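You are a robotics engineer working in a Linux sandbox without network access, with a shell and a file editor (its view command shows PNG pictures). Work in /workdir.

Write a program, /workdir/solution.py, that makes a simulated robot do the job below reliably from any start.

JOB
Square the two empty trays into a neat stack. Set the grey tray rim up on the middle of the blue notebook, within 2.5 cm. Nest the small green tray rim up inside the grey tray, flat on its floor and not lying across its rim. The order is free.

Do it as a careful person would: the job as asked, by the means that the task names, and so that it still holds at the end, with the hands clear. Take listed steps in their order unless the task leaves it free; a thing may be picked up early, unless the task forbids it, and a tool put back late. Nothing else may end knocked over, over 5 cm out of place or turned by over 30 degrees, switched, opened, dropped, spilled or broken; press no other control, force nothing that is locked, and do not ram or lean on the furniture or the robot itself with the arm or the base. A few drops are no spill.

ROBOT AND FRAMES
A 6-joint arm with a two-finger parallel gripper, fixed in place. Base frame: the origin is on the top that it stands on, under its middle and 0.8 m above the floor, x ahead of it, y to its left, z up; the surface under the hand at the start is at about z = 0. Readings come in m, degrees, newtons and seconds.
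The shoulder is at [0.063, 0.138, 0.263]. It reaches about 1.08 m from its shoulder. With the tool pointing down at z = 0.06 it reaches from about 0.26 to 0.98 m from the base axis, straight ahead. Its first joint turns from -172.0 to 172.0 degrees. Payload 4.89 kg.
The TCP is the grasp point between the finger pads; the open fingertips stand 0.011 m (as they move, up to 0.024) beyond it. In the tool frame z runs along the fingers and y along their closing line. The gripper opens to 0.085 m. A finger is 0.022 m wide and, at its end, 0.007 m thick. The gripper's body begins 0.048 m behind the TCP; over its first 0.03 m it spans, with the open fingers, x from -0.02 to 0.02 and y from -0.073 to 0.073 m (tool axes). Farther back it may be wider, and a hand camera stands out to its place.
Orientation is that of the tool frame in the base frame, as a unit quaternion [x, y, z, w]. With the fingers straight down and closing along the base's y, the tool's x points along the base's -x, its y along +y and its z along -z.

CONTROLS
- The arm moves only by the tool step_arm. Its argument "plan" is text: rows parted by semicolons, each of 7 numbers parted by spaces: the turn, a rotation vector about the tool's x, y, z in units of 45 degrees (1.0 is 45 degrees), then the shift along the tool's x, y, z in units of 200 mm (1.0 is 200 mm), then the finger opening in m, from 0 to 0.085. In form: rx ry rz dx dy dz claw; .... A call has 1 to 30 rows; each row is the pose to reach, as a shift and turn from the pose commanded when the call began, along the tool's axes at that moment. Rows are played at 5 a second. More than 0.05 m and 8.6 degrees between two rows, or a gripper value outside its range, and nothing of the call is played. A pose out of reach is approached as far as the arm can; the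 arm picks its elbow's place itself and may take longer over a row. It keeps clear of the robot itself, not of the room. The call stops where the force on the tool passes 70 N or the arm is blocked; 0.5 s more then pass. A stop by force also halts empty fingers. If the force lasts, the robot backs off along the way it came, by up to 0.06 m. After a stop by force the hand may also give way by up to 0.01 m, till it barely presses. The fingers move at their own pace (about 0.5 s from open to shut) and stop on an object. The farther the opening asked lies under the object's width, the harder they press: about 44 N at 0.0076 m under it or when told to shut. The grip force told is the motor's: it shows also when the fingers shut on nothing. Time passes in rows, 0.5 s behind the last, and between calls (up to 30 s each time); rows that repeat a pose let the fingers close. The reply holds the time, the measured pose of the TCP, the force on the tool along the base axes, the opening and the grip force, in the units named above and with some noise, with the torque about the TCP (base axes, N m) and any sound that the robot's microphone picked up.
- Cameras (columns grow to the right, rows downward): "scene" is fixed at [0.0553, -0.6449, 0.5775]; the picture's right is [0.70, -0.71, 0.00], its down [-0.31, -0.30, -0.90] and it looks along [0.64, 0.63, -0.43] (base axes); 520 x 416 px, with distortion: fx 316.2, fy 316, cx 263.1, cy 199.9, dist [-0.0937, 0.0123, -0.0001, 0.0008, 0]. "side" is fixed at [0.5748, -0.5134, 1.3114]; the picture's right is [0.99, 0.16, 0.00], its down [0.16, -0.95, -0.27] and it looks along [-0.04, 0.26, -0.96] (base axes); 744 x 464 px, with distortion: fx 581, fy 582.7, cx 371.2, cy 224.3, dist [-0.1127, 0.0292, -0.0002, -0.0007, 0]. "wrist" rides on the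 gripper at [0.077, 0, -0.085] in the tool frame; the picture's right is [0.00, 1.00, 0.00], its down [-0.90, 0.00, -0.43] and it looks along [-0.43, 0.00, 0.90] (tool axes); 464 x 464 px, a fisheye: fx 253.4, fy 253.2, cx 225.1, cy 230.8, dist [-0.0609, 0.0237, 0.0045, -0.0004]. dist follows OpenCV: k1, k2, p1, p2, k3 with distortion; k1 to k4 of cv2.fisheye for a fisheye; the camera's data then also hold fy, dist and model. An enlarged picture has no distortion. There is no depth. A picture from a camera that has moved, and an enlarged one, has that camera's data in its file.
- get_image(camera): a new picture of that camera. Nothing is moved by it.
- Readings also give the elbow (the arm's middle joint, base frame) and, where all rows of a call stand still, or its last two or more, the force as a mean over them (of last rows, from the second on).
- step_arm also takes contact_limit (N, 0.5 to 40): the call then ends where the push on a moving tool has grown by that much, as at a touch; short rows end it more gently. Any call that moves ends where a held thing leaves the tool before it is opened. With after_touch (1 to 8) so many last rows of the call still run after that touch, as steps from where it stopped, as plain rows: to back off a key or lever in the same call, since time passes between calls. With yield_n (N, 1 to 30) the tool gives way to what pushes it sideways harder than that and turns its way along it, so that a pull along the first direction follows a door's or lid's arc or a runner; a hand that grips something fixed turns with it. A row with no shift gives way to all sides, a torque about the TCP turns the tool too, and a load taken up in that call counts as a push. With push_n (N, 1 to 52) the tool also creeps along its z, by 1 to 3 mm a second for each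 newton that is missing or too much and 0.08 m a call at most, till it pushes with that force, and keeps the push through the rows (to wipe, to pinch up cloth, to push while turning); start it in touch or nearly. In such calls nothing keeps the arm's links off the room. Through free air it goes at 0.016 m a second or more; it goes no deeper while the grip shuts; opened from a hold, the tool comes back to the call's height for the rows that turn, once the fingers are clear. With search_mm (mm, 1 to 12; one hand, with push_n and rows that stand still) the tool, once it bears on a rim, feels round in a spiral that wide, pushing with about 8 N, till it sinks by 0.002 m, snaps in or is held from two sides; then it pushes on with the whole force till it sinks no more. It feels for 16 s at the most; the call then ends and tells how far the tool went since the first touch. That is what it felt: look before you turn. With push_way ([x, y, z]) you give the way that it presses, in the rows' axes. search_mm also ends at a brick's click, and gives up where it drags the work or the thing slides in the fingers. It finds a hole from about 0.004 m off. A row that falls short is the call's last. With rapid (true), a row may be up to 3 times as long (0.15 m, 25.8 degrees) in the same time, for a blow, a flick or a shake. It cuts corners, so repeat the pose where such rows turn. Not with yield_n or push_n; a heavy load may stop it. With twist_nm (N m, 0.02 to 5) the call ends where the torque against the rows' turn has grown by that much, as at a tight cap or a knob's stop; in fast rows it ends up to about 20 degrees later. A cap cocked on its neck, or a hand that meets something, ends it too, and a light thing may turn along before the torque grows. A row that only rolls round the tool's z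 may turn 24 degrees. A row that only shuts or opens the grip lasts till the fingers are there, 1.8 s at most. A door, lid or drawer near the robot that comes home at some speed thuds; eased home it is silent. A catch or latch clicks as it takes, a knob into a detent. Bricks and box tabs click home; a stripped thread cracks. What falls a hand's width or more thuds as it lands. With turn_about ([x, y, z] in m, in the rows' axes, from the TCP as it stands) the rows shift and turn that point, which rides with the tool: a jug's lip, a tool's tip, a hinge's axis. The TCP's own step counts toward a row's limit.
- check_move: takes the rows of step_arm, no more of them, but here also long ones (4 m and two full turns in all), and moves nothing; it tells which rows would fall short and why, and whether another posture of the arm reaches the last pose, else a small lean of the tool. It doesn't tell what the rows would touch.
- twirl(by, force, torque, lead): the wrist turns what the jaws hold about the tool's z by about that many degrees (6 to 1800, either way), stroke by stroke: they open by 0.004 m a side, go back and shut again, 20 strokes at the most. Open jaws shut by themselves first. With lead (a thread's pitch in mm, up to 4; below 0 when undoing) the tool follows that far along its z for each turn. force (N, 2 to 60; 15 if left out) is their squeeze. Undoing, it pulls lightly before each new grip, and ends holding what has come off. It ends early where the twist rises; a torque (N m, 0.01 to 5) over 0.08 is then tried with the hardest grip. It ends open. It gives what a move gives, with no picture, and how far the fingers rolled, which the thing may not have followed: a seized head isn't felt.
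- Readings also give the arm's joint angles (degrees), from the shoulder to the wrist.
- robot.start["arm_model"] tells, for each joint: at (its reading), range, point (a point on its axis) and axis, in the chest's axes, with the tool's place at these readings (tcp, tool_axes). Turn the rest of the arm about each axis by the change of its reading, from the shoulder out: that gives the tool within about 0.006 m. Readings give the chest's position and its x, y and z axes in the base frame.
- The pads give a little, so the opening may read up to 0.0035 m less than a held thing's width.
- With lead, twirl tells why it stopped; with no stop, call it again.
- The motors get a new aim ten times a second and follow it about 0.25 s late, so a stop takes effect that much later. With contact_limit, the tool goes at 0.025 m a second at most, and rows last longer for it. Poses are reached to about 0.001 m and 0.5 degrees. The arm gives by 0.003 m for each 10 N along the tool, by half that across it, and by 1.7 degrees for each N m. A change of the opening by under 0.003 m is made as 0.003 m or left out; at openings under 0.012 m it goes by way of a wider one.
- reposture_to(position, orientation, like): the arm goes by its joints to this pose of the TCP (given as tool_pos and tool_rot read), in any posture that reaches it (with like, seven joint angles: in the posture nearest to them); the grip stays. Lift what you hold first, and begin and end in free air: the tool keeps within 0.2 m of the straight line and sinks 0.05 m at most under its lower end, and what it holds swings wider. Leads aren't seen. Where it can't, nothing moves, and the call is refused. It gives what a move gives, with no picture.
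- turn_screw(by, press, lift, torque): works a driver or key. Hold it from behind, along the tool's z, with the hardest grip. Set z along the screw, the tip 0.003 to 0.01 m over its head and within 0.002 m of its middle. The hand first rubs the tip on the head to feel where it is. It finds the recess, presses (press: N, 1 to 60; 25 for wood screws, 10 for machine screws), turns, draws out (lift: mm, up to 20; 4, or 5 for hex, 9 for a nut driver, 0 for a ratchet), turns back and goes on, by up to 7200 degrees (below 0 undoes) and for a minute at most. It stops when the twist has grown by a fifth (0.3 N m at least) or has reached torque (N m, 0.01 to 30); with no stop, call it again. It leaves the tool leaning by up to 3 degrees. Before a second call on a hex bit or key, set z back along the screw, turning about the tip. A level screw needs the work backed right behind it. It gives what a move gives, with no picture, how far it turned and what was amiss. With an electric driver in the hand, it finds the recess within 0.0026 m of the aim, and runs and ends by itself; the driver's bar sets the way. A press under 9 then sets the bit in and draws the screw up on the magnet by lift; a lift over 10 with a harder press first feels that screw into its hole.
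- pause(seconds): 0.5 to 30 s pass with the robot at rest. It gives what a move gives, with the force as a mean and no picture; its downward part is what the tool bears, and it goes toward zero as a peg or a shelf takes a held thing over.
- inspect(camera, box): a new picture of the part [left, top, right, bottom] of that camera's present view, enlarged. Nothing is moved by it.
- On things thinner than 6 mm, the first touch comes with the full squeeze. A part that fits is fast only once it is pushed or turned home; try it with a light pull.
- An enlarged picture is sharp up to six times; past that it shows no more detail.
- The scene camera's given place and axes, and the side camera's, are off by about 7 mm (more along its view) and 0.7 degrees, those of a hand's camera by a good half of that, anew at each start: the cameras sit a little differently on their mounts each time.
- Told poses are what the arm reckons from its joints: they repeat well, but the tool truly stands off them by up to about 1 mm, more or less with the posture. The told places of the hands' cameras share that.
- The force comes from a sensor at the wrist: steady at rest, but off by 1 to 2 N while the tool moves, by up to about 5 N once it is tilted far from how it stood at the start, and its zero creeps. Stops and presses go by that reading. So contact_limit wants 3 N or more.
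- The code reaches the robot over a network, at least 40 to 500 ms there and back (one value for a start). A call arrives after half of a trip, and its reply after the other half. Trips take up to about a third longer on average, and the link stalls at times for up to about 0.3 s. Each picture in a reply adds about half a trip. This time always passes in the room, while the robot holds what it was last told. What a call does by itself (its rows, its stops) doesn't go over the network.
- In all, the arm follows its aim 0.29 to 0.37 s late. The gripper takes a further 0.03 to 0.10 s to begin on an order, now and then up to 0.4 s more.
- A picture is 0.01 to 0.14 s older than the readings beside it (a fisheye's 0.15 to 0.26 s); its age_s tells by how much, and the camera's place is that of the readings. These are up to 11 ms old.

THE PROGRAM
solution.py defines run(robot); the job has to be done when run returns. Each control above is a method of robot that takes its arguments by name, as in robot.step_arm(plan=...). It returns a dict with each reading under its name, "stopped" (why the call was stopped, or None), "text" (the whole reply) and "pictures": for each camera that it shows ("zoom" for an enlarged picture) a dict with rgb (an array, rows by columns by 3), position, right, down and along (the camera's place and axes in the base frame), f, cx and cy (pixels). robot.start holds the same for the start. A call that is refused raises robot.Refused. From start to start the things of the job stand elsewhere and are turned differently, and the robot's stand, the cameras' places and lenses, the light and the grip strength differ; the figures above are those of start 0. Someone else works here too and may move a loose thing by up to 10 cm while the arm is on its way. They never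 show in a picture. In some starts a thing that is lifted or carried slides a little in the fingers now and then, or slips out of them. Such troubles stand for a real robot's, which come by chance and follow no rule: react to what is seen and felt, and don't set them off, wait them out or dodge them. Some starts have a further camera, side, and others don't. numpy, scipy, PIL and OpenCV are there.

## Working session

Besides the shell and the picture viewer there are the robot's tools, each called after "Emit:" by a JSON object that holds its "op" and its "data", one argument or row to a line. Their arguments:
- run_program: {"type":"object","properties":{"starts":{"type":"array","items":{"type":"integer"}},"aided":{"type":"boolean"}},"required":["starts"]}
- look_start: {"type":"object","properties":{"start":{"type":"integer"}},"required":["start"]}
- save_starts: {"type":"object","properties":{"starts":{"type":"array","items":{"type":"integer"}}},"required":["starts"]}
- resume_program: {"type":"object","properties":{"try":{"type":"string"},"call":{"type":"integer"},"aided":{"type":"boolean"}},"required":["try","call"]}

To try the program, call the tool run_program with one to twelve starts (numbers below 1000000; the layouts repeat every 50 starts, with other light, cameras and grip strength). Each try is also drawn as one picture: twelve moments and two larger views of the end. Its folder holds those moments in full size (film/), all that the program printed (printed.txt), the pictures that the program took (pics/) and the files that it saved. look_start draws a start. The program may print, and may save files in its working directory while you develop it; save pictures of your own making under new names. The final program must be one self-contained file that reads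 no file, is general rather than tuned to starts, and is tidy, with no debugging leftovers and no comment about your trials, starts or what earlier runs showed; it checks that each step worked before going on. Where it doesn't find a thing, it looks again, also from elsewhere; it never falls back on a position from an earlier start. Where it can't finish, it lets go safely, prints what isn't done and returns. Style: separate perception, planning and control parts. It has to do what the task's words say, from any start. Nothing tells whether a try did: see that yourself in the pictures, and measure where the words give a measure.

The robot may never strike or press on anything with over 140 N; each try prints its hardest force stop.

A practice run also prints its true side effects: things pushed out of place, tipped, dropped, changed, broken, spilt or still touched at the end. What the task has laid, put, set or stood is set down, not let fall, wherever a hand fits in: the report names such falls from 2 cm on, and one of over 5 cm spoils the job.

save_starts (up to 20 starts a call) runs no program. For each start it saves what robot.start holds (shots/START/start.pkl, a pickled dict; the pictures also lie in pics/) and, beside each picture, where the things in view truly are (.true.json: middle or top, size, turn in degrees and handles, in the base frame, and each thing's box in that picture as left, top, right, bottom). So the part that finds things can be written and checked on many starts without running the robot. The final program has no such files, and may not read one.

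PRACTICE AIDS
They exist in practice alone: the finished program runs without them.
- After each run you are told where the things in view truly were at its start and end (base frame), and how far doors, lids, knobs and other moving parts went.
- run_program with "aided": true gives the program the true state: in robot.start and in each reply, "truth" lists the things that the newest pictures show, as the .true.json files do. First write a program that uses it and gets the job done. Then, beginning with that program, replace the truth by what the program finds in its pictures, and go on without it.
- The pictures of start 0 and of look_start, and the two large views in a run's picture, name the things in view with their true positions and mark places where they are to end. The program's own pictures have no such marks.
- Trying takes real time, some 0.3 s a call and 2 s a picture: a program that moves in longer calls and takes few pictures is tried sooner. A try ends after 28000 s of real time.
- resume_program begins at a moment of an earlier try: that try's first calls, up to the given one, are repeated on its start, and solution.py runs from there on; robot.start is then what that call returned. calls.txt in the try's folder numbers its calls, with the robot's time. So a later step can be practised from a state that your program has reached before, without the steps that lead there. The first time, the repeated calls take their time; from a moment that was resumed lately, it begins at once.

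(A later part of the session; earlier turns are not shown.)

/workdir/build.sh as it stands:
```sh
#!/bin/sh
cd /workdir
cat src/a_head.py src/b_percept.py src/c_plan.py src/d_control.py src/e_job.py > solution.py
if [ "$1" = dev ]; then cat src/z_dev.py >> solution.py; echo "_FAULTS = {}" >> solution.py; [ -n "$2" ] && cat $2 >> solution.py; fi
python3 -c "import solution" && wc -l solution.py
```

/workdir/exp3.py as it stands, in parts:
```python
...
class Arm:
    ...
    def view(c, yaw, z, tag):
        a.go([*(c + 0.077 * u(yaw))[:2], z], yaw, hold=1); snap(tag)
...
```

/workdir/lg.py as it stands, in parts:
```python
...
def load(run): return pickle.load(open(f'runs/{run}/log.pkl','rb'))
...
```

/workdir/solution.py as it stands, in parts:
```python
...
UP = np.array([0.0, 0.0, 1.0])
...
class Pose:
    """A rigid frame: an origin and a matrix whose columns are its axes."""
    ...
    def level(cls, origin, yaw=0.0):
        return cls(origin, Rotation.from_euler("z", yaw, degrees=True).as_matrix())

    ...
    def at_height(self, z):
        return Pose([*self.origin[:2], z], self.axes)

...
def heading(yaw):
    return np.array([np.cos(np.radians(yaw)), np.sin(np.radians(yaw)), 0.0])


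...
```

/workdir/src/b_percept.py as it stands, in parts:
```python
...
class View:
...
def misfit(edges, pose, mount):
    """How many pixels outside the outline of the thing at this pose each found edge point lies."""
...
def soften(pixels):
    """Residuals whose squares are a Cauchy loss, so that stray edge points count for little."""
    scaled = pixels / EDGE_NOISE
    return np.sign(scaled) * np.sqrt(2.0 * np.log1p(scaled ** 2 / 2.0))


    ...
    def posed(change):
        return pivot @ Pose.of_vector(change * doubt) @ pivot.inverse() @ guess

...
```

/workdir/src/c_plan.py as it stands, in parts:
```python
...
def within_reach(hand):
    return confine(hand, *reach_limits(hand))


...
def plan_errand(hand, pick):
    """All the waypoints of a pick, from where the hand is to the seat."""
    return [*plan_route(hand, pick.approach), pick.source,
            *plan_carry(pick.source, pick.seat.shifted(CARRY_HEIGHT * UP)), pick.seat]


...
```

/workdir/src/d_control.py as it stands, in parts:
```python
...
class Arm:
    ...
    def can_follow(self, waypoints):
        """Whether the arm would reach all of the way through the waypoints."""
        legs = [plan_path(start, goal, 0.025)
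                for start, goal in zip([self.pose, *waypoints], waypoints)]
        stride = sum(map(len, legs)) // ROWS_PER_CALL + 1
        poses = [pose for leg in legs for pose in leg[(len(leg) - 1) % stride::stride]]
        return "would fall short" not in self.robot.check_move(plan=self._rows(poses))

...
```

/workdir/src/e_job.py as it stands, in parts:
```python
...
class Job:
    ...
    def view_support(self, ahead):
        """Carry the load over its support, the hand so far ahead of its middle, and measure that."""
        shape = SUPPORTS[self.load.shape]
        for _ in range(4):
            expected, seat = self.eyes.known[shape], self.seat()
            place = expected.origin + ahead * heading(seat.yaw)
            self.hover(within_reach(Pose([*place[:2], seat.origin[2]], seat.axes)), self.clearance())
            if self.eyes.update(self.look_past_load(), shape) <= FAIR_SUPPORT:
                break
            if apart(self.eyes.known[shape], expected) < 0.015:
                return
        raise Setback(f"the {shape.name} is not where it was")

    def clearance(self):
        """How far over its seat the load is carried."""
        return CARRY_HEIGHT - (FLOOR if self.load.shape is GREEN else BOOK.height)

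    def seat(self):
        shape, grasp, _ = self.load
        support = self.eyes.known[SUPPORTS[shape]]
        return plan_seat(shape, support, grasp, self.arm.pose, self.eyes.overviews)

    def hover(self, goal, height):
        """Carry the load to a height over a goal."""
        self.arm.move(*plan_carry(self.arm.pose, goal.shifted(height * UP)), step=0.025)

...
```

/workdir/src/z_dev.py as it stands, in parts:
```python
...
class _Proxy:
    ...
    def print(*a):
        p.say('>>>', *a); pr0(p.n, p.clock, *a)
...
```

```bash
cd /workdir && ls shots | tr '\n' ' '; python3 - <<'E'
import json,glob,numpy as np
for s in range(30):
    T={}
    for f in glob.glob(f'shots/{s}/pics/*.true.json'):
        for t in json.load(open(f))['things']: T[t['name']]=t
    if 'grey cell tray' not in T or 'notebook' not in T: print(s,'missing',list(T)[:5]); continue
    a=np.array(T['grey cell tray']['centre'][:2]); b=np.array(T['notebook']['centre'][:2])
    out=[]
    for n,t in T.items():
        if n in('grey cell tray','notebook','green pass tray'): continue
        c=np.array(t['centre'][:2]); u=np.clip((c-a)@(b-a)/((b-a)@(b-a)),0,1); d=np.linalg.norm(c-(a+u*(b-a)))
        out.append((round(d,3),n,t.get('foot_top_z'),t.get('size')))
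    out.sort(key=lambda x:x[0])
    print(s,a,b,round(np.linalg.norm(a-b),2),out[0][:3],out[1][:2])
E
```

```text
0 1 10 100 104 106 11 12 123 124 127 13 14 15 155 16 160 163 167 17 175 178 18 19 2 20 21 22 23 24 25 26 27 28 29 3 4 5 50 52 54 56 57 6 7 73 74 77 8 9 0 [ 0.4  -0.22] [ 0.806 -0.235] 0.41 (np.float64(0.202), 'soldering iron', [0.047, 0.232]) (np.float64(0.21), 'prototype circuit board')
1 [ 0.35 -0.22] [ 0.725 -0.23 ] 0.38 (np.float64(0.156), 'bare circuit board', [0.003, 0.004]) (np.float64(0.194), 'tweezers')
2 [ 0.3  -0.22] [ 0.628 -0.256] 0.33 (np.float64(0.211), 'soldering iron', [0.047, 0.232]) (np.float64(0.217), 'tweezers arm')
3 [ 0.3  -0.22] [ 0.646 -0.242] 0.35 (np.float64(0.164), 'bare circuit board', [0.003, 0.004]) (np.float64(0.203), 'tweezers')
4 [ 0.35 -0.22] [ 0.795 -0.232] 0.45 (np.float64(0.201), 'soldering iron', [0.047, 0.232]) (np.float64(0.208), 'prototype circuit board')
5 [ 0.35 -0.22] [ 0.689 -0.25 ] 0.34 (np.float64(0.168), 'bare circuit board', [0.003, 0.004]) (np.float64(0.209), 'soldering iron')
6 [ 0.3  -0.22] [ 0.591 -0.26 ] 0.29 (np.float64(0.214), 'soldering iron', [0.047, 0.232]) (np.float64(0.228), 'prototype circuit board')
7 [ 0.35 -0.22] [ 0.553 -0.26 ] 0.21 (np.float64(0.221), 'soldering iron', [0.047, 0.232]) (np.float64(0.237), 'prototype circuit board')
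8 [ 0.4  -0.22] [ 0.86  -0.242] 0.46 (np.float64(0.161), 'bare circuit board', [0.003, 0.004]) (np.float64(0.204), 'soldering iron')
9 [ 0.3  -0.22] [ 0.53  -0.253] 0.23 (np.float64(0.178), 'bare circuit board', [0.003, 0.004]) (np.float64(0.215), 'soldering iron')Traceback (most recent call last):
  File "<stdin>", line 14, in <module>
IndexError: list index out of range
```

```bash
cd /workdir && python3 - <<'E'
import json,glob,numpy as np
for s in range(10,30):
    T={}
    for f in glob.glob(f'shots/{s}/pics/*.true.json'):
        for t in json.load(open(f))['things']: T[t['name']]=t
    if 'grey cell tray' not in T or 'notebook' not in T: print(s,'missing',list(T)[:5]); continue
    a=np.array(T['grey cell tray']['centre'][:2]); b=np.array(T['notebook']['centre'][:2])
    out=[]
    for n,t in T.items():
        if n in('grey cell tray','notebook','green pass tray'): continue
        c=np.array(t['centre'][:2]); u=np.clip((c-a)@(b-a)/((b-a)@(b-a)),0,1); d=np.linalg.norm(c-(a+u*(b-a)))
        out.append((round(float(d),3),n,t.get('foot_top_z')))
    out.sort(key=lambda x:x[0])
    print(s,a,b,round(np.linalg.norm(a-b),2),out[:1])
E
for n in 262 360 613 759 916 950 955; do sed -n ${n}p solution.py; done
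```

```text
10 [ 0.35 -0.22] [ 0.546 -0.247] 0.2 []
11 [ 0.35 -0.22] [ 0.705 -0.262] 0.36 [(0.174, 'bare circuit board', [0.003, 0.004])]
12 [ 0.35 -0.22] [ 0.72  -0.279] 0.37 [(0.181, 'bare circuit board', [0.003, 0.004])]
13 [ 0.35 -0.22] [ 0.509 -0.227] 0.16 [(0.203, 'soldering iron', [0.047, 0.232])]
14 [ 0.35 -0.22] [ 0.561 -0.263] 0.22 [(0.188, 'bare circuit board', [0.003, 0.004])]
15 [ 0.35 -0.22] [ 0.686 -0.247] 0.34 [(0.208, 'soldering iron', [0.047, 0.232])]
16 [ 0.35 -0.22] [ 0.552 -0.251] 0.2 [(0.18, 'bare circuit board', [0.003, 0.004])]
17 [ 0.35 -0.22] [ 0.686 -0.218] 0.34 []
18 [ 0.35 -0.22] [ 0.737 -0.266] 0.39 [(0.174, 'bare circuit board', [0.003, 0.004])]
19 [ 0.35 -0.22] [ 0.658 -0.219] 0.31 [(0.15, 'bare circuit board', [0.003, 0.004])]
20 [ 0.35 -0.22] [ 0.543 -0.249] 0.2 [(0.179, 'bare circuit board', [0.003, 0.004])]
21 [ 0.35 -0.22] [ 0.708 -0.256] 0.36 [(0.171, 'bare circuit board', [0.003, 0.004])]
22 [ 0.3  -0.22] [ 0.685 -0.248] 0.39 [(0.165, 'bare circuit board', [0.003, 0.004])]
23 [ 0.4  -0.22] [ 0.63  -0.273] 0.24 [(0.224, 'soldering iron', [0.047, 0.232])]
24 [ 0.3  -0.22] [ 0.75  -0.236] 0.45 [(0.202, 'soldering iron', [0.047, 0.232])]
25 [ 0.4  -0.22] [ 0.619 -0.238] 0.22 [(0.208, 'soldering iron', [0.047, 0.232])]
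26 [ 0.4  -0.22] [ 0.713 -0.258] 0.32 [(0.174, 'bare circuit board', [0.003, 0.004])]
27 [ 0.35 -0.22] [ 0.802 -0.218] 0.45 [(0.196, 'soldering iron', [0.047, 0.232])]
28 [ 0.35 -0.22] [ 0.694 -0.259] 0.35 []
29 [ 0.35 -0.22] [ 0.714 -0.238] 0.36 [(0.161, 'bare circuit board', [0.003, 0.004])]
        out = np.maximum(abs(u * c + v * s) - shape.length / 2, abs(v * c - u * s) - shape.width / 2)
            return np.concatenate([soften(misfit(edges, posed(change), view.mount) / slack), change])
    return [support @ Pose.level([0.0, 0.0, rise], yaw) @ Pose([shift, 0.0, 0.0]) for yaw in (0, 180)]
        """Take in a reading. The aim's axes are finer than those read, so they stand if they agree."""
        pick = next((pick for pick in picks if arm.can_follow(plan_errand(arm.pose, pick))), picks[0])
        """Carry the load over its support, the hand so far ahead of its middle, and measure that."""
            self.hover(within_reach(Pose([*place[:2], seat.origin[2]], seat.axes)), self.clearance())
```

```bash
cd /workdir && python3 - <<'E'
import re
def sub(f,a,b):
    s=open(f).read(); assert s.count(a)==1,(f,a,s.count(a)); open(f,'w').write(s.replace(a,b))
sub('src/b_percept.py','''        out = np.maximum(abs(u * c + v * s) - shape.length / 2, abs(v * c - u * s) - shape.width / 2)
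''','''        along, across = abs(u * c + v * s), abs(v * c - u * s)
        out = np.maximum(along - shape.length / 2, across - shape.width / 2)
''')
sub('src/b_percept.py','''            return np.concatenate([soften(misfit(edges, posed(change), view.mount) / slack), change])
''','''            pixels = misfit(edges, posed(change), view.mount)
            return np.concatenate([soften(pixels / slack), change])
''')
sub('src/c_plan.py','''    return [support @ Pose.level([0.0, 0.0, rise], yaw) @ Pose([shift, 0.0, 0.0]) for yaw in (0, 180)]
''','''    return [support @ Pose.level(rise * UP, yaw) @ Pose([shift, 0.0, 0.0]) for yaw in (0, 180)]
''')
sub('src/d_control.py','''"""Take in a reading. The aim's axes are finer than those read, so they stand if they agree."""''',
 '''"""Take in a reading. The aim's axes, finer than those read, stand where the two agree."""''')
sub('src/e_job.py','''        pick = next((pick for pick in picks if arm.can_follow(plan_errand(arm.pose, pick))), picks[0])
''','''        feasible = (pick for pick in picks if arm.can_follow(plan_errand(arm.pose, pick)))
        pick = next(feasible, picks[0])
''')
sub('src/e_job.py','''"""Carry the load over its support, the hand so far ahead of its middle, and measure that."""''',
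 '''"""Carry the load over its support, the hand so far ahead of its middle, and measure it."""''')
sub('src/e_job.py','''            place = expected.origin + ahead * heading(seat.yaw)
            self.hover(within_reach(Pose([*place[:2], seat.origin[2]], seat.axes)), self.clearance())
''','''            above = Pose(expected.origin + ahead * heading(seat.yaw), seat.axes)
            self.hover(within_reach(above.at_height(seat.origin[2])), self.clearance())
''')
E
./build.sh; awk 'length>100 {print FILENAME": "FNR": "length}' solution.py
python3 - <<'E'
import ast,re
s=open('/workdir/solution.py').read(); t=ast.parse(s)
names=[]
for n in ast.walk(t):
    if isinstance(n,(ast.FunctionDef,ast.ClassDef)): names.append(n.name)
for n in t.body:
    if isinstance(n,ast.Assign):
        for x in n.targets:
            names+= [e.id for e in ast.walk(x) if isinstance(e,ast.Name)]
for n in names:
    c=len(re.findall(r'\b'+n+r'\b',s))
    if c<2 and not n.startswith('__'): print('unused',n)
E
cp solution.py final_candidate.py; ./build.sh dev
```

```text
1051 solution.py
unused run
unused CAMERA_ON_HAND
1148 solution.py
```

```bash
cd /workdir && sed -i '/^CAMERA_ON_HAND/d' src/a_head.py && grep -n CAMERA_ON_HAND src/*.py; ./build.sh dev
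```

```text
1147 solution.py
```

Emit:
{"op": "run_program", "data": {
  "starts": [51,54,58,60,63,67,74,78],
  "aided": true
}}

```text
start 51: the program ran to its end; ended at 127 s after 66 calls; force stops 0; side effects: none; picture: runs/018_start51/film.png
truly, at the start (base frame, m): grey cell tray middle [0.35, -0.22, 0.008], turned 70.0 degrees; notebook middle [0.725, -0.23, 0.007], turned 44.0 degrees; green pass tray middle [0.355, -0.211, 0.023], turned 10.0 degrees; soldering iron middle [0.491, -0.023, 0.139], turned 94.0 degrees; prototype circuit board middle [0.546, -0.017, 0.051], turned 2.0 degrees; iron rest middle [0.448, 0.007, 0.099], turned 0.0 degrees; alligator clip lever middle [0.549, 0.007, 0.058], turned to -0.2 degrees (shut -3.0, open 22.0); bare circuit board middle [0.553, -0.069, 0.004], turned -180.0 degrees; alligator clip middle [0.549, 0.021, 0.055], turned to -0.0 degrees (shut 0.0, open 90.0); helping hands bar middle [0.602, 0.056, 0.067], turned to 0.0 degrees (shut 0.0, open 35.0); tweezers arm middle [0.616, -0.031, 0.007], turned to -0.0 degrees (shut 0.0, open 2.0); tweezers middle [0.615, -0.033, 0.004], turned 0.0 degrees; alligator clip lever middle [0.662, 0.026, 0.063], turned to -0.1 degrees (shut 0.0, open 22.0); solder paste syringe middle [0.628, 0.0, 0.015], turned 0.0 degrees; iron cord middle [0.214, -0.014, 0.051]; silicone work mat middle [0.55, 0.059, 0.006], turned 0.0 degrees
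truly, at the end (base frame, m): grey cell tray middle [0.728, -0.229, 0.021], turned 134.0 degrees; notebook middle [0.725, -0.23, 0.007], turned 44.0 degrees; green pass tray middle [0.725, -0.227, 0.024], turned 133.0 degrees; antistatic brush middle [0.865, -0.082, 0.008], turned 0.0 degrees; hot plate switch middle [0.908, -0.058, 0.03], turned to -12.0 degrees (shut -12.0, open 12.0); tweezers middle [0.615, -0.033, 0.004], turned 0.0 degrees; tweezers arm middle [0.616, -0.031, 0.007], turned to -0.0 degrees (shut 0.0, open 2.0); reflow hot plate middle [0.87, 0.01, 0.036], turned 0.0 degrees; alligator clip lever middle [0.662, 0.026, 0.063], turned to -0.1 degrees (shut 0.0, open 22.0); bare circuit board middle [0.553, -0.069, 0.004], turned -180.0 degrees; solder paste syringe middle [0.628, 0.0, 0.015], turned 0.0 degrees; prototype circuit board middle [0.546, -0.017, 0.051], turned 2.0 degrees; helping hands bar middle [0.602, 0.056, 0.067], turned to 0.0 degrees (shut 0.0, open 35.0); soldering iron middle [0.491, -0.023, 0.139], turned 94.0 degrees; test key middle [1.095, -0.07, 0.022], slid to -0.0 (shut 0.0, open 0.002); helping hands stand middle [0.608, 0.065, 0.033], turned 0.0 degrees
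truly, parts that move: alligator clip lever turns from -3 (shut) to 22 (open) degrees: -0.2 at the start, -0.2 to -0.2 on the way, -0.2 at the end; alligator clip turns from 0 (shut) to 90 (open) degrees: -0 at the start, -0 to -0 on the way, 0 at the end; helping hands bar turns from 0 (shut) to 35 (open) degrees: 0 at the start, 0 to 0 on the way, 0 at the end; tweezers arm turns from 0 (shut) to 2 (open) degrees: -0 at the start, -0 to -0 on the way, -0 at the end; alligator clip lever turns from 0 (shut) to 22 (open) degrees: -0.1 at the start, -0.1 to -0.1 on the way, -0.1 at the end; alligator clip lever turns from -3 (shut) to 22 (open) degrees: -0.2 at the start, -0.2 to -0.2 on the way, -0.2 at the end; alligator clip lever turns from 0 (shut) to 22 (open) degrees: -0.1 at the start, -0.1 to -0.1 on the way, -0.1 at the end; station power switch turns from -12 (shut) to 12 (open) degrees: -12 at the start, -12 to -12 on the way, -12 at the end
66 127.0 Done: the trays are nested and stand on the middle of the notebook.

start 54: the program ran to its end; ended at 113 s after 70 calls; force stops 0; side effects: none; picture: runs/018_start54/film.png
truly, at the start (base frame, m): grey cell tray middle [0.35, -0.22, 0.008], turned 70.0 degrees; notebook middle [0.795, -0.232, 0.007], turned 10.0 degrees; green pass tray middle [0.355, -0.211, 0.023], turned 10.0 degrees; soldering iron middle [0.491, -0.023, 0.139], turned 94.0 degrees
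truly, at the end (base frame, m): grey cell tray middle [0.799, -0.233, 0.021], turned 100.0 degrees; notebook middle [0.795, -0.232, 0.007], turned 10.0 degrees; green pass tray middle [0.798, -0.229, 0.024], turned 100.0 degrees; antistatic brush middle [0.865, -0.082, 0.008], turned 0.0 degrees; hot plate switch middle [0.908, -0.058, 0.03], turned to -12.0 degrees (shut -12.0, open 12.0); tweezers middle [0.615, -0.033, 0.004], turned 0.0 degrees; reflow hot plate middle [0.87, 0.01, 0.036], turned 0.0 degrees; tweezers arm middle [0.616, -0.031, 0.007], turned to -0.0 degrees (shut 0.0, open 2.0); bare circuit board middle [0.553, -0.069, 0.004], turned -180.0 degrees; solder paste syringe middle [0.628, 0.0, 0.015], turned 0.0 degrees; prototype circuit board middle [0.546, -0.017, 0.051], turned 2.0 degrees; syringe plunger middle [0.572, 0.001, 0.017], slid to 0.0 (shut 0.0, open 0.027); resistor middle [0.531, -0.036, 0.004], turned 0.0 degrees; helping hands bar middle [0.602, 0.056, 0.067], turned to 0.0 degrees (shut 0.0, open 35.0); soldering iron middle [0.491, -0.023, 0.139], turned 94.0 degrees; test jig lid middle [1.06, -0.005, 0.051], turned to -0.0 degrees (shut 0.0, open 100.0)
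truly, parts that move: tweezers arm turns from 0 (shut) to 2 (open) degrees: -0 at the start, -0 to -0 on the way, -0 at the end; syringe plunger slides from 0 (shut) to 27 (open) mm: 0 at the start, 0 to 0 on the way, 0 at the end; alligator clip lever turns from 0 (shut) to 22 (open) degrees: -0.1 at the start, -0.1 to -0.1 on the way, -0.1 at the end; helping hands bar turns from 0 (shut) to 35 (open) degrees: 0 at the start, 0 to 0 on the way, 0 at the end; alligator clip turns from 0 (shut) to 90 (open) degrees: 0 at the start, 0 to 0 on the way, 0 at the end; alligator clip lever turns from -3 (shut) to 22 (open) degrees: -0.2 at the start, -0.2 to -0.2 on the way, -0.2 at the end; alligator clip lever turns from -3 (shut) to 22 (open) degrees: -0.2 at the start, -0.2 to -0.2 on the way, -0.2 at the end; alligator clip lever turns from 0 (shut) to 22 (open) degrees: -0.1 at the start, -0.1 to -0.1 on the way, -0.1 at the end
70 113.0 Done: the trays are nested and stand on the middle of the notebook.

start 58: the program ran to its end; ended at 229 s after 106 calls; force stops 0; side effects: none; picture: runs/018_start58/film.png
truly, at the start (base frame, m): grey cell tray middle [0.4, -0.22, 0.008], turned 70.0 degrees; notebook middle [0.86, -0.242, 0.007], turned -71.0 degrees; green pass tray middle [0.405, -0.211, 0.023], turned 10.0 degrees; helping hands bar middle [0.652, 0.056, 0.067], turned to 0.0 degrees (shut 0.0, open 35.0); soldering iron middle [0.541, -0.023, 0.139], turned 94.0 degrees; alligator clip middle [0.599, 0.021, 0.055], turned to -0.0 degrees (shut 0.0, open 90.0); copper wire spool middle [0.656, 0.169, 0.012], turned 0.0 degrees; alligator clip lever middle [0.599, 0.007, 0.058], turned to -0.2 degrees (shut -3.0, open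 22.0); screwdriver middle [0.576, 0.185, 0.013], turned 0.0 degrees; alligator clip middle [0.712, 0.034, 0.06], turned to 0.0 degrees (shut 0.0, open 90.0); alligator clip lever middle [0.712, 0.026, 0.063], turned to -0.1 degrees (shut 0.0, open 22.0); used solder braid middle [0.618, 0.161, 0.004], turned 0.0 degrees; helping hands stand middle [0.658, 0.065, 0.033], turned 0.0 degrees; silicone work mat middle [0.6, 0.059, 0.006], turned 0.0 degrees; prototype circuit board middle [0.596, -0.017, 0.051], turned 2.0 degrees; extractor arm middle [0.364, 0.226, 0.257], turned to 0.0 degrees (shut 0.0, open 40.0)
truly, at the end (base frame, m): grey cell tray middle [0.862, -0.245, 0.021], turned -160.0 degrees; notebook middle [0.86, -0.242, 0.007], turned -70.0 degrees; green pass tray middle [0.859, -0.247, 0.024], turned -161.0 degrees; antistatic brush middle [0.915, -0.082, 0.008], turned 0.0 degrees; hot plate switch middle [0.958, -0.058, 0.03], turned to -12.0 degrees (shut -12.0, open 12.0); reflow hot plate middle [0.92, 0.01, 0.036], turned 0.0 degrees; test key middle [1.145, -0.07, 0.022], slid to -0.0 (shut 0.0, open 0.002); test jig lid middle [1.11, -0.005, 0.051], turned to -0.0 degrees (shut 0.0, open 100.0); board test jig middle [1.11, -0.015, 0.027], turned 0.0 degrees; alligator clip lever middle [0.712, 0.026, 0.063], turned to -0.1 degrees (shut 0.0, open 22.0); tweezers middle [0.665, -0.033, 0.004], turned 0.0 degrees; alligator clip middle [0.712, 0.034, 0.06], turned to 0.0 degrees (shut 0.0, open 90.0); tweezers arm middle [0.666, -0.031, 0.007], turned to -0.0 degrees (shut 0.0, open 2.0); solder paste syringe middle [0.678, 0.0, 0.015], turned 0.0 degrees; bare circuit board middle [0.603, -0.069, 0.004], turned -180.0 degrees; helping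 hands bar middle [0.652, 0.056, 0.067], turned to 0.0 degrees (shut 0.0, open 35.0)
truly, parts that move: helping hands bar turns from 0 (shut) to 35 (open) degrees: 0 at the start, 0 to 0 on the way, 0 at the end; alligator clip turns from 0 (shut) to 90 (open) degrees: -0 at the start, -0 to -0 on the way, -0 at the end; alligator clip lever turns from -3 (shut) to 22 (open) degrees: -0.2 at the start, -0.2 to -0.2 on the way, -0.2 at the end; alligator clip turns from 0 (shut) to 90 (open) degrees: 0 at the start, 0 to 0 on the way, 0 at the end; alligator clip lever turns from 0 (shut) to 22 (open) degrees: -0.1 at the start, -0.1 to -0.1 on the way, -0.1 at the end; extractor arm turns from 0 (shut) to 40 (open) degrees: 0 at the start, 0 to 0 on the way, 0 at the end; syringe plunger slides from 0 (shut) to 27 (open) mm: 0 at the start, 0 to 0 on the way, 0 at the end; tweezers arm turns from 0 (shut) to 2 (open) degrees: -0 at the start, -0 to -0 on the way, -0 at the end
51 110.3 Setback: the arm was stopped on its way.
56 123.0 Setback: the arm was stopped on its way.
61 136.0 Setback: the arm was stopped on its way.
86 185.9 Setback: the arm was stopped on its way.
88 189.2 Setback: the arm was stopped on its way.
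90 192.5 Setback: the arm was stopped on its way.
92 196.7 Setback: the arm was stopped on its way.
93 199.1 Setback: the arm was stopped on its way.
94 201.6 Setback: the arm was stopped on its way.
95 204.4 Setback: the arm was stopped on its way.
97 208.6 Setback: the arm was stopped on its way.
98 210.9 Setback: the arm was stopped on its way.
99 213.5 Setback: the arm was stopped on its way.
100 216.1 Setback: the arm was stopped on its way.
101 218.5 Setback: the arm was stopped on its way.
102 221.1 Setback: the arm was stopped on its way.
104 225.2 Setback: the arm was stopped on its way.
105 227.6 Setback: the arm was stopped on its way.
106 229.1 Not done: the green tray is not seen flat inside the grey tray.
106 229.1 Not done: the grey tray is not seen on the middle of the notebook.

start 60: the program ran to its end; ended at 136 s after 74 calls; force stops 0; side effects: none; picture: runs/018_start60/film.png
truly, at the start (base frame, m): grey cell tray middle [0.35, -0.22, 0.008], turned 70.0 degrees; notebook middle [0.546, -0.247, 0.007], turned 152.0 degrees; green pass tray middle [0.355, -0.211, 0.023], turned 10.0 degrees
truly, at the end (base frame, m): grey cell tray middle [0.523, -0.223, 0.021], turned 62.0 degrees; notebook middle [0.524, -0.226, 0.007], turned 152.0 degrees; green pass tray middle [0.524, -0.22, 0.024], turned 62.0 degrees; bare circuit board middle [0.553, -0.069, 0.004], turned -180.0 degrees; soldering iron middle [0.491, -0.023, 0.139], turned 94.0 degrees; prototype circuit board middle [0.546, -0.017, 0.051], turned 2.0 degrees; tweezers middle [0.615, -0.033, 0.004], turned 0.0 degrees; tweezers arm middle [0.616, -0.031, 0.007], turned to -0.0 degrees (shut 0.0, open 2.0); resistor middle [0.531, -0.036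, 0.004], turned 0.0 degrees; alligator clip lever middle [0.549, 0.007, 0.058], turned to -0.2 degrees (shut -3.0, open 22.0); syringe plunger middle [0.572, 0.001, 0.017], slid to 0.0 (shut 0.0, open 0.027); alligator clip middle [0.549, 0.021, 0.055], turned to -0.0 degrees (shut 0.0, open 90.0); solder paste syringe middle [0.628, 0.0, 0.015], turned 0.0 degrees; alligator clip lever middle [0.662, 0.026, 0.063], turned to -0.1 degrees (shut 0.0, open 22.0); alligator clip middle [0.662, 0.034, 0.06], turned to 0.0 degrees (shut 0.0, open 90.0); iron rest middle [0.448, 0.007, 0.099], turned 0.0 degrees
truly, parts that move: alligator clip lever turns from -3 (shut) to 22 (open) degrees: -0.2 at the start, -0.2 to -0.2 on the way, -0.2 at the end; alligator clip turns from 0 (shut) to 90 (open) degrees: -0 at the start, -0 to -0 on the way, -0 at the end; syringe plunger slides from 0 (shut) to 27 (open) mm: 0 at the start, 0 to 0 on the way, 0 at the end; tweezers arm turns from 0 (shut) to 2 (open) degrees: -0 at the start, -0 to -0 on the way, -0 at the end; helping hands bar turns from 0 (shut) to 35 (open) degrees: 0 at the start, 0 to 0 on the way, 0 at the end; alligator clip lever turns from 0 (shut) to 22 (open) degrees: -0.1 at the start, -0.1 to -0.1 on the way, -0.1 at the end; alligator clip lever turns from -3 (shut) to 22 (open) degrees: -0.2 at the start, -0.2 to -0.2 on the way, -0.2 at the end; alligator clip turns from 0 (shut) to 90 (open) degrees: -0 at the start, -0 to -0 on the way, -0 at the end
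74 135.6 Done: the trays are nested and stand on the middle of the notebook.

start 63: the program ran to its end; ended at 119 s after 85 calls; force stops 0; side effects: none; picture: runs/018_start63/film.png
truly, at the start (base frame, m): grey cell tray middle [0.35, -0.22, 0.008], turned 70.0 degrees; notebook middle [0.509, -0.227, 0.007], turned -2.0 degrees; green pass tray middle [0.355, -0.211, 0.023], turned 10.0 degrees; soldering iron middle [0.491, -0.023, 0.139], turned 94.0 degrees; bare circuit board middle [0.553, -0.069, 0.004], turned -180.0 degrees; prototype circuit board middle [0.546, -0.017, 0.051], turned 2.0 degrees; alligator clip lever middle [0.549, 0.007, 0.058], turned to -0.2 degrees (shut -3.0, open 22.0); tweezers middle [0.615, -0.033, 0.004], turned 0.0 degrees; tweezers arm middle [0.616, -0.031, 0.007], turned to -0.0 degrees (shut 0.0, open 2.0); iron rest middle [0.448, 0.007, 0.099], turned 0.0 degrees; alligator clip middle [0.549, 0.021, 0.055], turned to -0.0 degrees (shut 0.0, open 90.0); syringe plunger middle [0.572, 0.001, 0.017], slid to 0.0 (shut 0.0, open 0.027); solder paste syringe middle [0.628, 0.0, 0.015], turned 0.0 degrees; alligator clip lever middle [0.662, 0.026, 0.063], turned to -0.1 degrees (shut 0.0, open 22.0); alligator clip middle [0.662, 0.034, 0.06], turned to 0.0 degrees (shut 0.0, open 90.0); helping hands bar middle [0.602, 0.056, 0.067], turned to 0.0 degrees (shut 0.0, open 35.0)
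truly, at the end (base frame, m): grey cell tray middle [0.576, -0.211, 0.021], turned 89.0 degrees; notebook middle [0.573, -0.21, 0.007], turned 0.0 degrees; green pass tray middle [0.577, -0.208, 0.024], turned 89.0 degrees; bare circuit board middle [0.553, -0.069, 0.004], turned -180.0 degrees; tweezers middle [0.615, -0.033, 0.004], turned 0.0 degrees; tweezers arm middle [0.616, -0.031, 0.007], turned to -0.0 degrees (shut 0.0, open 2.0); soldering iron middle [0.491, -0.023, 0.139], turned 94.0 degrees; prototype circuit board middle [0.546, -0.017, 0.051], turned 2.0 degrees; resistor middle [0.531, -0.036, 0.004], turned 0.0 degrees; alligator clip lever middle [0.549, 0.007, 0.058], turned to -0.2 degrees (shut -3.0, open 22.0); solder paste syringe middle [0.628, 0.0, 0.015], turned 0.0 degrees; alligator clip lever middle [0.662, 0.026, 0.063], turned to -0.1 degrees (shut 0.0, open 22.0); syringe plunger middle [0.572, 0.001, 0.017], slid to 0.0 (shut 0.0, open 0.027); alligator clip middle [0.549, 0.021, 0.055], turned to -0.0 degrees (shut 0.0, open 90.0); alligator clip middle [0.662, 0.034, 0.06], turned to 0.0 degrees (shut 0.0, open 90.0); helping hands bar middle [0.602, 0.056, 0.067], turned to 0.0 degrees (shut 0.0, open 35.0)
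truly, parts that move: alligator clip lever turns from -3 (shut) to 22 (open) degrees: -0.2 at the start, -0.2 to -0.2 on the way, -0.2 at the end; tweezers arm turns from 0 (shut) to 2 (open) degrees: -0 at the start, -0 to -0 on the way, -0 at the end; alligator clip turns from 0 (shut) to 90 (open) degrees: -0 at the start, -0 to -0 on the way, -0 at the end; syringe plunger slides from 0 (shut) to 27 (open) mm: 0 at the start, 0 to 0 on the way, 0 at the end; alligator clip lever turns from 0 (shut) to 22 (open) degrees: -0.1 at the start, -0.1 to -0.1 on the way, -0.1 at the end; alligator clip turns from 0 (shut) to 90 (open) degrees: 0 at the start, 0 to 0 on the way, 0 at the end; helping hands bar turns from 0 (shut) to 35 (open) degrees: 0 at the start, 0 to 0 on the way, 0 at the end; alligator clip lever turns from -3 (shut) to 22 (open) degrees: -0.2 at the start, -0.2 to -0.2 on the way, -0.2 at the end
52 74.2 Setback: the arm was stopped on its way.
73 104.1 Setback: the grey tray is not in the fingers.
85 119.2 Done: the trays are nested and stand on the middle of the notebook.

start 67: the program ran to its end; ended at 133 s after 74 calls; force stops 0; side effects: none; picture: runs/018_start67/film.png
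truly, at the start (base frame, m): grey cell tray middle [0.35, -0.22, 0.008], turned 70.0 degrees; notebook middle [0.686, -0.218, 0.007], turned 75.0 degrees; green pass tray middle [0.355, -0.211, 0.023], turned 10.0 degrees; helping hands bar middle [0.602, 0.056, 0.067], turned to 0.0 degrees (shut 0.0, open 35.0); soldering iron middle [0.491, -0.023, 0.139], turned 94.0 degrees; alligator clip lever middle [0.662, 0.026, 0.063], turned to -0.1 degrees (shut 0.0, open 22.0); alligator clip middle [0.549, 0.021, 0.055], turned to -0.0 degrees (shut 0.0, open 90.0); alligator clip lever middle [0.549, 0.007, 0.058], turned to -0.2 degrees (shut -3.0, open 22.0); helping hands stand middle [0.608, 0.065, 0.033], turned 0.0 degrees; copper wire spool middle [0.606, 0.169, 0.012], turned 0.0 degrees; prototype circuit board middle [0.546, -0.017, 0.051], turned 2.0 degrees; used solder braid middle [0.568, 0.161, 0.004], turned 0.0 degrees; screwdriver middle [0.526, 0.185, 0.013], turned 0.0 degrees; silicone work mat middle [0.55, 0.059, 0.006], turned 0.0 degrees; syringe plunger middle [0.572, 0.001, 0.017], slid to 0.0 (shut 0.0, open 0.027); solder paste syringe middle [0.628, 0.0, 0.015], turned 0.0 degrees
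truly, at the end (base frame, m): grey cell tray middle [0.688, -0.215, 0.021], turned -15.0 degrees; notebook middle [0.686, -0.218, 0.007], turned 75.0 degrees; green pass tray middle [0.692, -0.217, 0.024], turned -15.0 degrees; antistatic brush middle [0.865, -0.082, 0.008], turned 0.0 degrees; hot plate switch middle [0.908, -0.058, 0.03], turned to -12.0 degrees (shut -12.0, open 12.0); tweezers middle [0.615, -0.033, 0.004], turned 0.0 degrees; tweezers arm middle [0.616, -0.031, 0.007], turned to -0.0 degrees (shut 0.0, open 2.0); alligator clip lever middle [0.662, 0.026, 0.063], turned to -0.1 degrees (shut 0.0, open 22.0); alligator clip middle [0.662, 0.034, 0.06], turned to 0.0 degrees (shut 0.0, open 90.0); bare circuit board middle [0.553, -0.069, 0.004], turned -180.0 degrees; reflow hot plate middle [0.87, 0.01, 0.036], turned 0.0 degrees; solder paste syringe middle [0.628, 0.0, 0.015], turned 0.0 degrees; prototype circuit board middle [0.546, -0.017, 0.051], turned 2.0 degrees; syringe plunger middle [0.572, 0.001, 0.017], slid to 0.0 (shut 0.0, open 0.027); chip inductor middle [0.576, -0.005, 0.004], turned 0.0 degrees; alligator clip lever middle [0.549, 0.007, 0.058], turned to -0.2 degrees (shut -3.0, open 22.0)
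truly, parts that move: helping hands bar turns from 0 (shut) to 35 (open) degrees: 0 at the start, 0 to 0 on the way, 0 at the end; alligator clip lever turns from 0 (shut) to 22 (open) degrees: -0.1 at the start, -0.1 to -0.1 on the way, -0.1 at the end; alligator clip turns from 0 (shut) to 90 (open) degrees: -0 at the start, -0 to -0 on the way, 0 at the end; alligator clip lever turns from -3 (shut) to 22 (open) degrees: -0.2 at the start, -0.2 to -0.2 on the way, -0.2 at the end; syringe plunger slides from 0 (shut) to 27 (open) mm: 0 at the start, 0 to 0 on the way, 0 at the end; tweezers arm turns from 0 (shut) to 2 (open) degrees: -0 at the start, -0 to -0 on the way, -0 at the end; alligator clip lever turns from -3 (shut) to 22 (open) degrees: -0.2 at the start, -0.2 to -0.2 on the way, -0.2 at the end; temperature dial turns from -120 (shut) to 120 (open) degrees: -120 at the start, -120 to -120 on the way, -120 at the end
74 132.7 Done: the trays are nested and stand on the middle of the notebook.

start 74: the program ran to its end; ended at 118 s after 72 calls; force stops 0; side effects: none; picture: runs/018_start74/film.png
truly, at the start (base frame, m): grey cell tray middle [0.3, -0.22, 0.008], turned 70.0 degrees; notebook middle [0.75, -0.236, 0.007], turned 62.0 degrees; green pass tray middle [0.305, -0.211, 0.023], turned 10.0 degrees
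truly, at the end (base frame, m): grey cell tray middle [0.752, -0.235, 0.021], turned 152.0 degrees; notebook middle [0.75, -0.236, 0.007], turned 61.0 degrees; green pass tray middle [0.751, -0.232, 0.024], turned -28.0 degrees; antistatic brush middle [0.815, -0.082, 0.008], turned 0.0 degrees; hot plate switch middle [0.858, -0.058, 0.03], turned to -12.0 degrees (shut -12.0, open 12.0); reflow hot plate middle [0.82, 0.01, 0.036], turned 0.0 degrees; test key middle [1.045, -0.07, 0.022], slid to -0.0 (shut 0.0, open 0.002); test jig lid middle [1.01, -0.005, 0.051], turned to -0.0 degrees (shut 0.0, open 100.0); board test jig middle [1.01, -0.015, 0.027], turned 0.0 degrees; tweezers middle [0.565, -0.033, 0.004], turned 0.0 degrees; tweezers arm middle [0.566, -0.031, 0.007], turned to -0.0 degrees (shut 0.0, open 2.0); solder paste syringe middle [0.578, 0.0, 0.015], turned 0.0 degrees; bare circuit board middle [0.503, -0.069, 0.004], turned -180.0 degrees; prototype circuit board middle [0.496, -0.017, 0.051], turned 2.0 degrees; syringe plunger middle [0.522, 0.001, 0.017], slid to 0.0 (shut 0.0, open 0.027); helping hands bar middle [0.552, 0.056, 0.067], turned to 0.0 degrees (shut 0.0, open 35.0)
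truly, parts that move: alligator clip turns from 0 (shut) to 90 (open) degrees: -0 at the start, -0 to -0 on the way, 0 at the end; syringe plunger slides from 0 (shut) to 27 (open) mm: 0 at the start, 0 to 0 on the way, 0 at the end; tweezers arm turns from 0 (shut) to 2 (open) degrees: -0 at the start, -0 to -0 on the way, -0 at the end; helping hands bar turns from 0 (shut) to 35 (open) degrees: 0 at the start, 0 to 0 on the way, 0 at the end; alligator clip lever turns from -3 (shut) to 22 (open) degrees: -0.2 at the start, -0.2 to -0.2 on the way, -0.2 at the end; alligator clip lever turns from 0 (shut) to 22 (open) degrees: -0.1 at the start, -0.1 to -0.1 on the way, -0.1 at the end; alligator clip lever turns from -3 (shut) to 22 (open) degrees: -0.2 at the start, -0.2 to -0.2 on the way, -0.2 at the end; temperature dial turns from -120 (shut) to 120 (open) degrees: -120 at the start, -120 to -120 on the way, -120 at the end
72 117.7 Done: the trays are nested and stand on the middle of the notebook.

start 78: the program ran to its end; ended at 167 s after 104 calls; force stops 0; side effects: none; picture: runs/018_start78/film.png
truly, at the start (base frame, m): grey cell tray middle [0.35, -0.22, 0.008], turned 70.0 degrees; notebook middle [0.694, -0.259, 0.007], turned 29.0 degrees; green pass tray middle [0.355, -0.211, 0.023], turned 10.0 degrees; helping hands bar middle [0.602, 0.056, 0.067], turned to 0.0 degrees (shut 0.0, open 35.0); alligator clip middle [0.662, 0.034, 0.06], turned to 0.0 degrees (shut 0.0, open 90.0); alligator clip lever middle [0.662, 0.026, 0.063], turned to -0.1 degrees (shut 0.0, open 22.0); soldering iron middle [0.491, -0.023, 0.139], turned 94.0 degrees; copper wire spool middle [0.606, 0.169, 0.012], turned 0.0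 degrees; alligator clip middle [0.549, 0.021, 0.055], turned to -0.0 degrees (shut 0.0, open 90.0); helping hands stand middle [0.608, 0.065, 0.033], turned 0.0 degrees; alligator clip lever middle [0.549, 0.007, 0.058], turned to -0.2 degrees (shut -3.0, open 22.0); used solder braid middle [0.568, 0.161, 0.004], turned 0.0 degrees; screwdriver middle [0.526, 0.185, 0.013], turned 0.0 degrees; blue hookup wire middle [0.67, 0.238, 0.001], turned 0.0 degrees; parts list middle [0.623, 0.268, 0.0], its own corners [[0.546, 0.219, 0.0], [0.694, 0.212, 0.0], [0.7, 0.317, 0.001], [0.552, 0.324, 0.0]], 100% lying open; silicone work mat middle [0.55, 0.059, 0.006], turned 0.0 degrees
truly, at the end (base frame, m): grey cell tray middle [0.698, -0.259, 0.021], turned 119.0 degrees; notebook middle [0.694, -0.259, 0.007], turned 29.0 degrees; green pass tray middle [0.698, -0.255, 0.024], turned 119.0 degrees; antistatic brush middle [0.865, -0.082, 0.008], turned 0.0 degrees; hot plate switch middle [0.908, -0.058, 0.03], turned to -12.0 degrees (shut -12.0, open 12.0); tweezers middle [0.615, -0.033, 0.004], turned 0.0 degrees; tweezers arm middle [0.616, -0.031, 0.007], turned to -0.0 degrees (shut 0.0, open 2.0); bare circuit board middle [0.553, -0.069, 0.004], turned -180.0 degrees; alligator clip lever middle [0.662, 0.026, 0.063], turned to -0.1 degrees (shut 0.0, open 22.0); reflow hot plate middle [0.87, 0.01, 0.036], turned 0.0 degrees; alligator clip middle [0.662, 0.034, 0.06], turned to 0.0 degrees (shut 0.0, open 90.0); solder paste syringe middle [0.628, 0.0, 0.015], turned 0.0 degrees; prototype circuit board middle [0.546, -0.017, 0.051], turned 2.0 degrees; syringe plunger middle [0.572, 0.001, 0.017], slid to 0.0 (shut 0.0, open 0.027); alligator clip lever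 middle [0.549, 0.007, 0.058], turned to -0.2 degrees (shut -3.0, open 22.0); soldering iron middle [0.491, -0.023, 0.139], turned 94.0 degrees
truly, parts that move: helping hands bar turns from 0 (shut) to 35 (open) degrees: 0 at the start, 0 to 0 on the way, 0 at the end; alligator clip turns from 0 (shut) to 90 (open) degrees: 0 at the start, 0 to 0 on the way, 0 at the end; alligator clip lever turns from 0 (shut) to 22 (open) degrees: -0.1 at the start, -0.1 to -0.1 on the way, -0.1 at the end; alligator clip turns from 0 (shut) to 90 (open) degrees: -0 at the start, -0 to -0 on the way, -0 at the end; alligator clip lever turns from -3 (shut) to 22 (open) degrees: -0.2 at the start, -0.2 to -0.2 on the way, -0.2 at the end; syringe plunger slides from 0 (shut) to 27 (open) mm: 0 at the start, 0 to 0 on the way, 0 at the end; tweezers arm turns from 0 (shut) to 2 (open) degrees: -0 at the start, -0 to -0 on the way, -0 at the end; alligator clip turns from 0 (shut) to 90 (open) degrees: -0 at the start, -0 to -0 on the way, 0 at the end
61 106.6 Setback: the arm was stopped on its way.
104 166.7 Done: the trays are nested and stand on the middle of the notebook.
```

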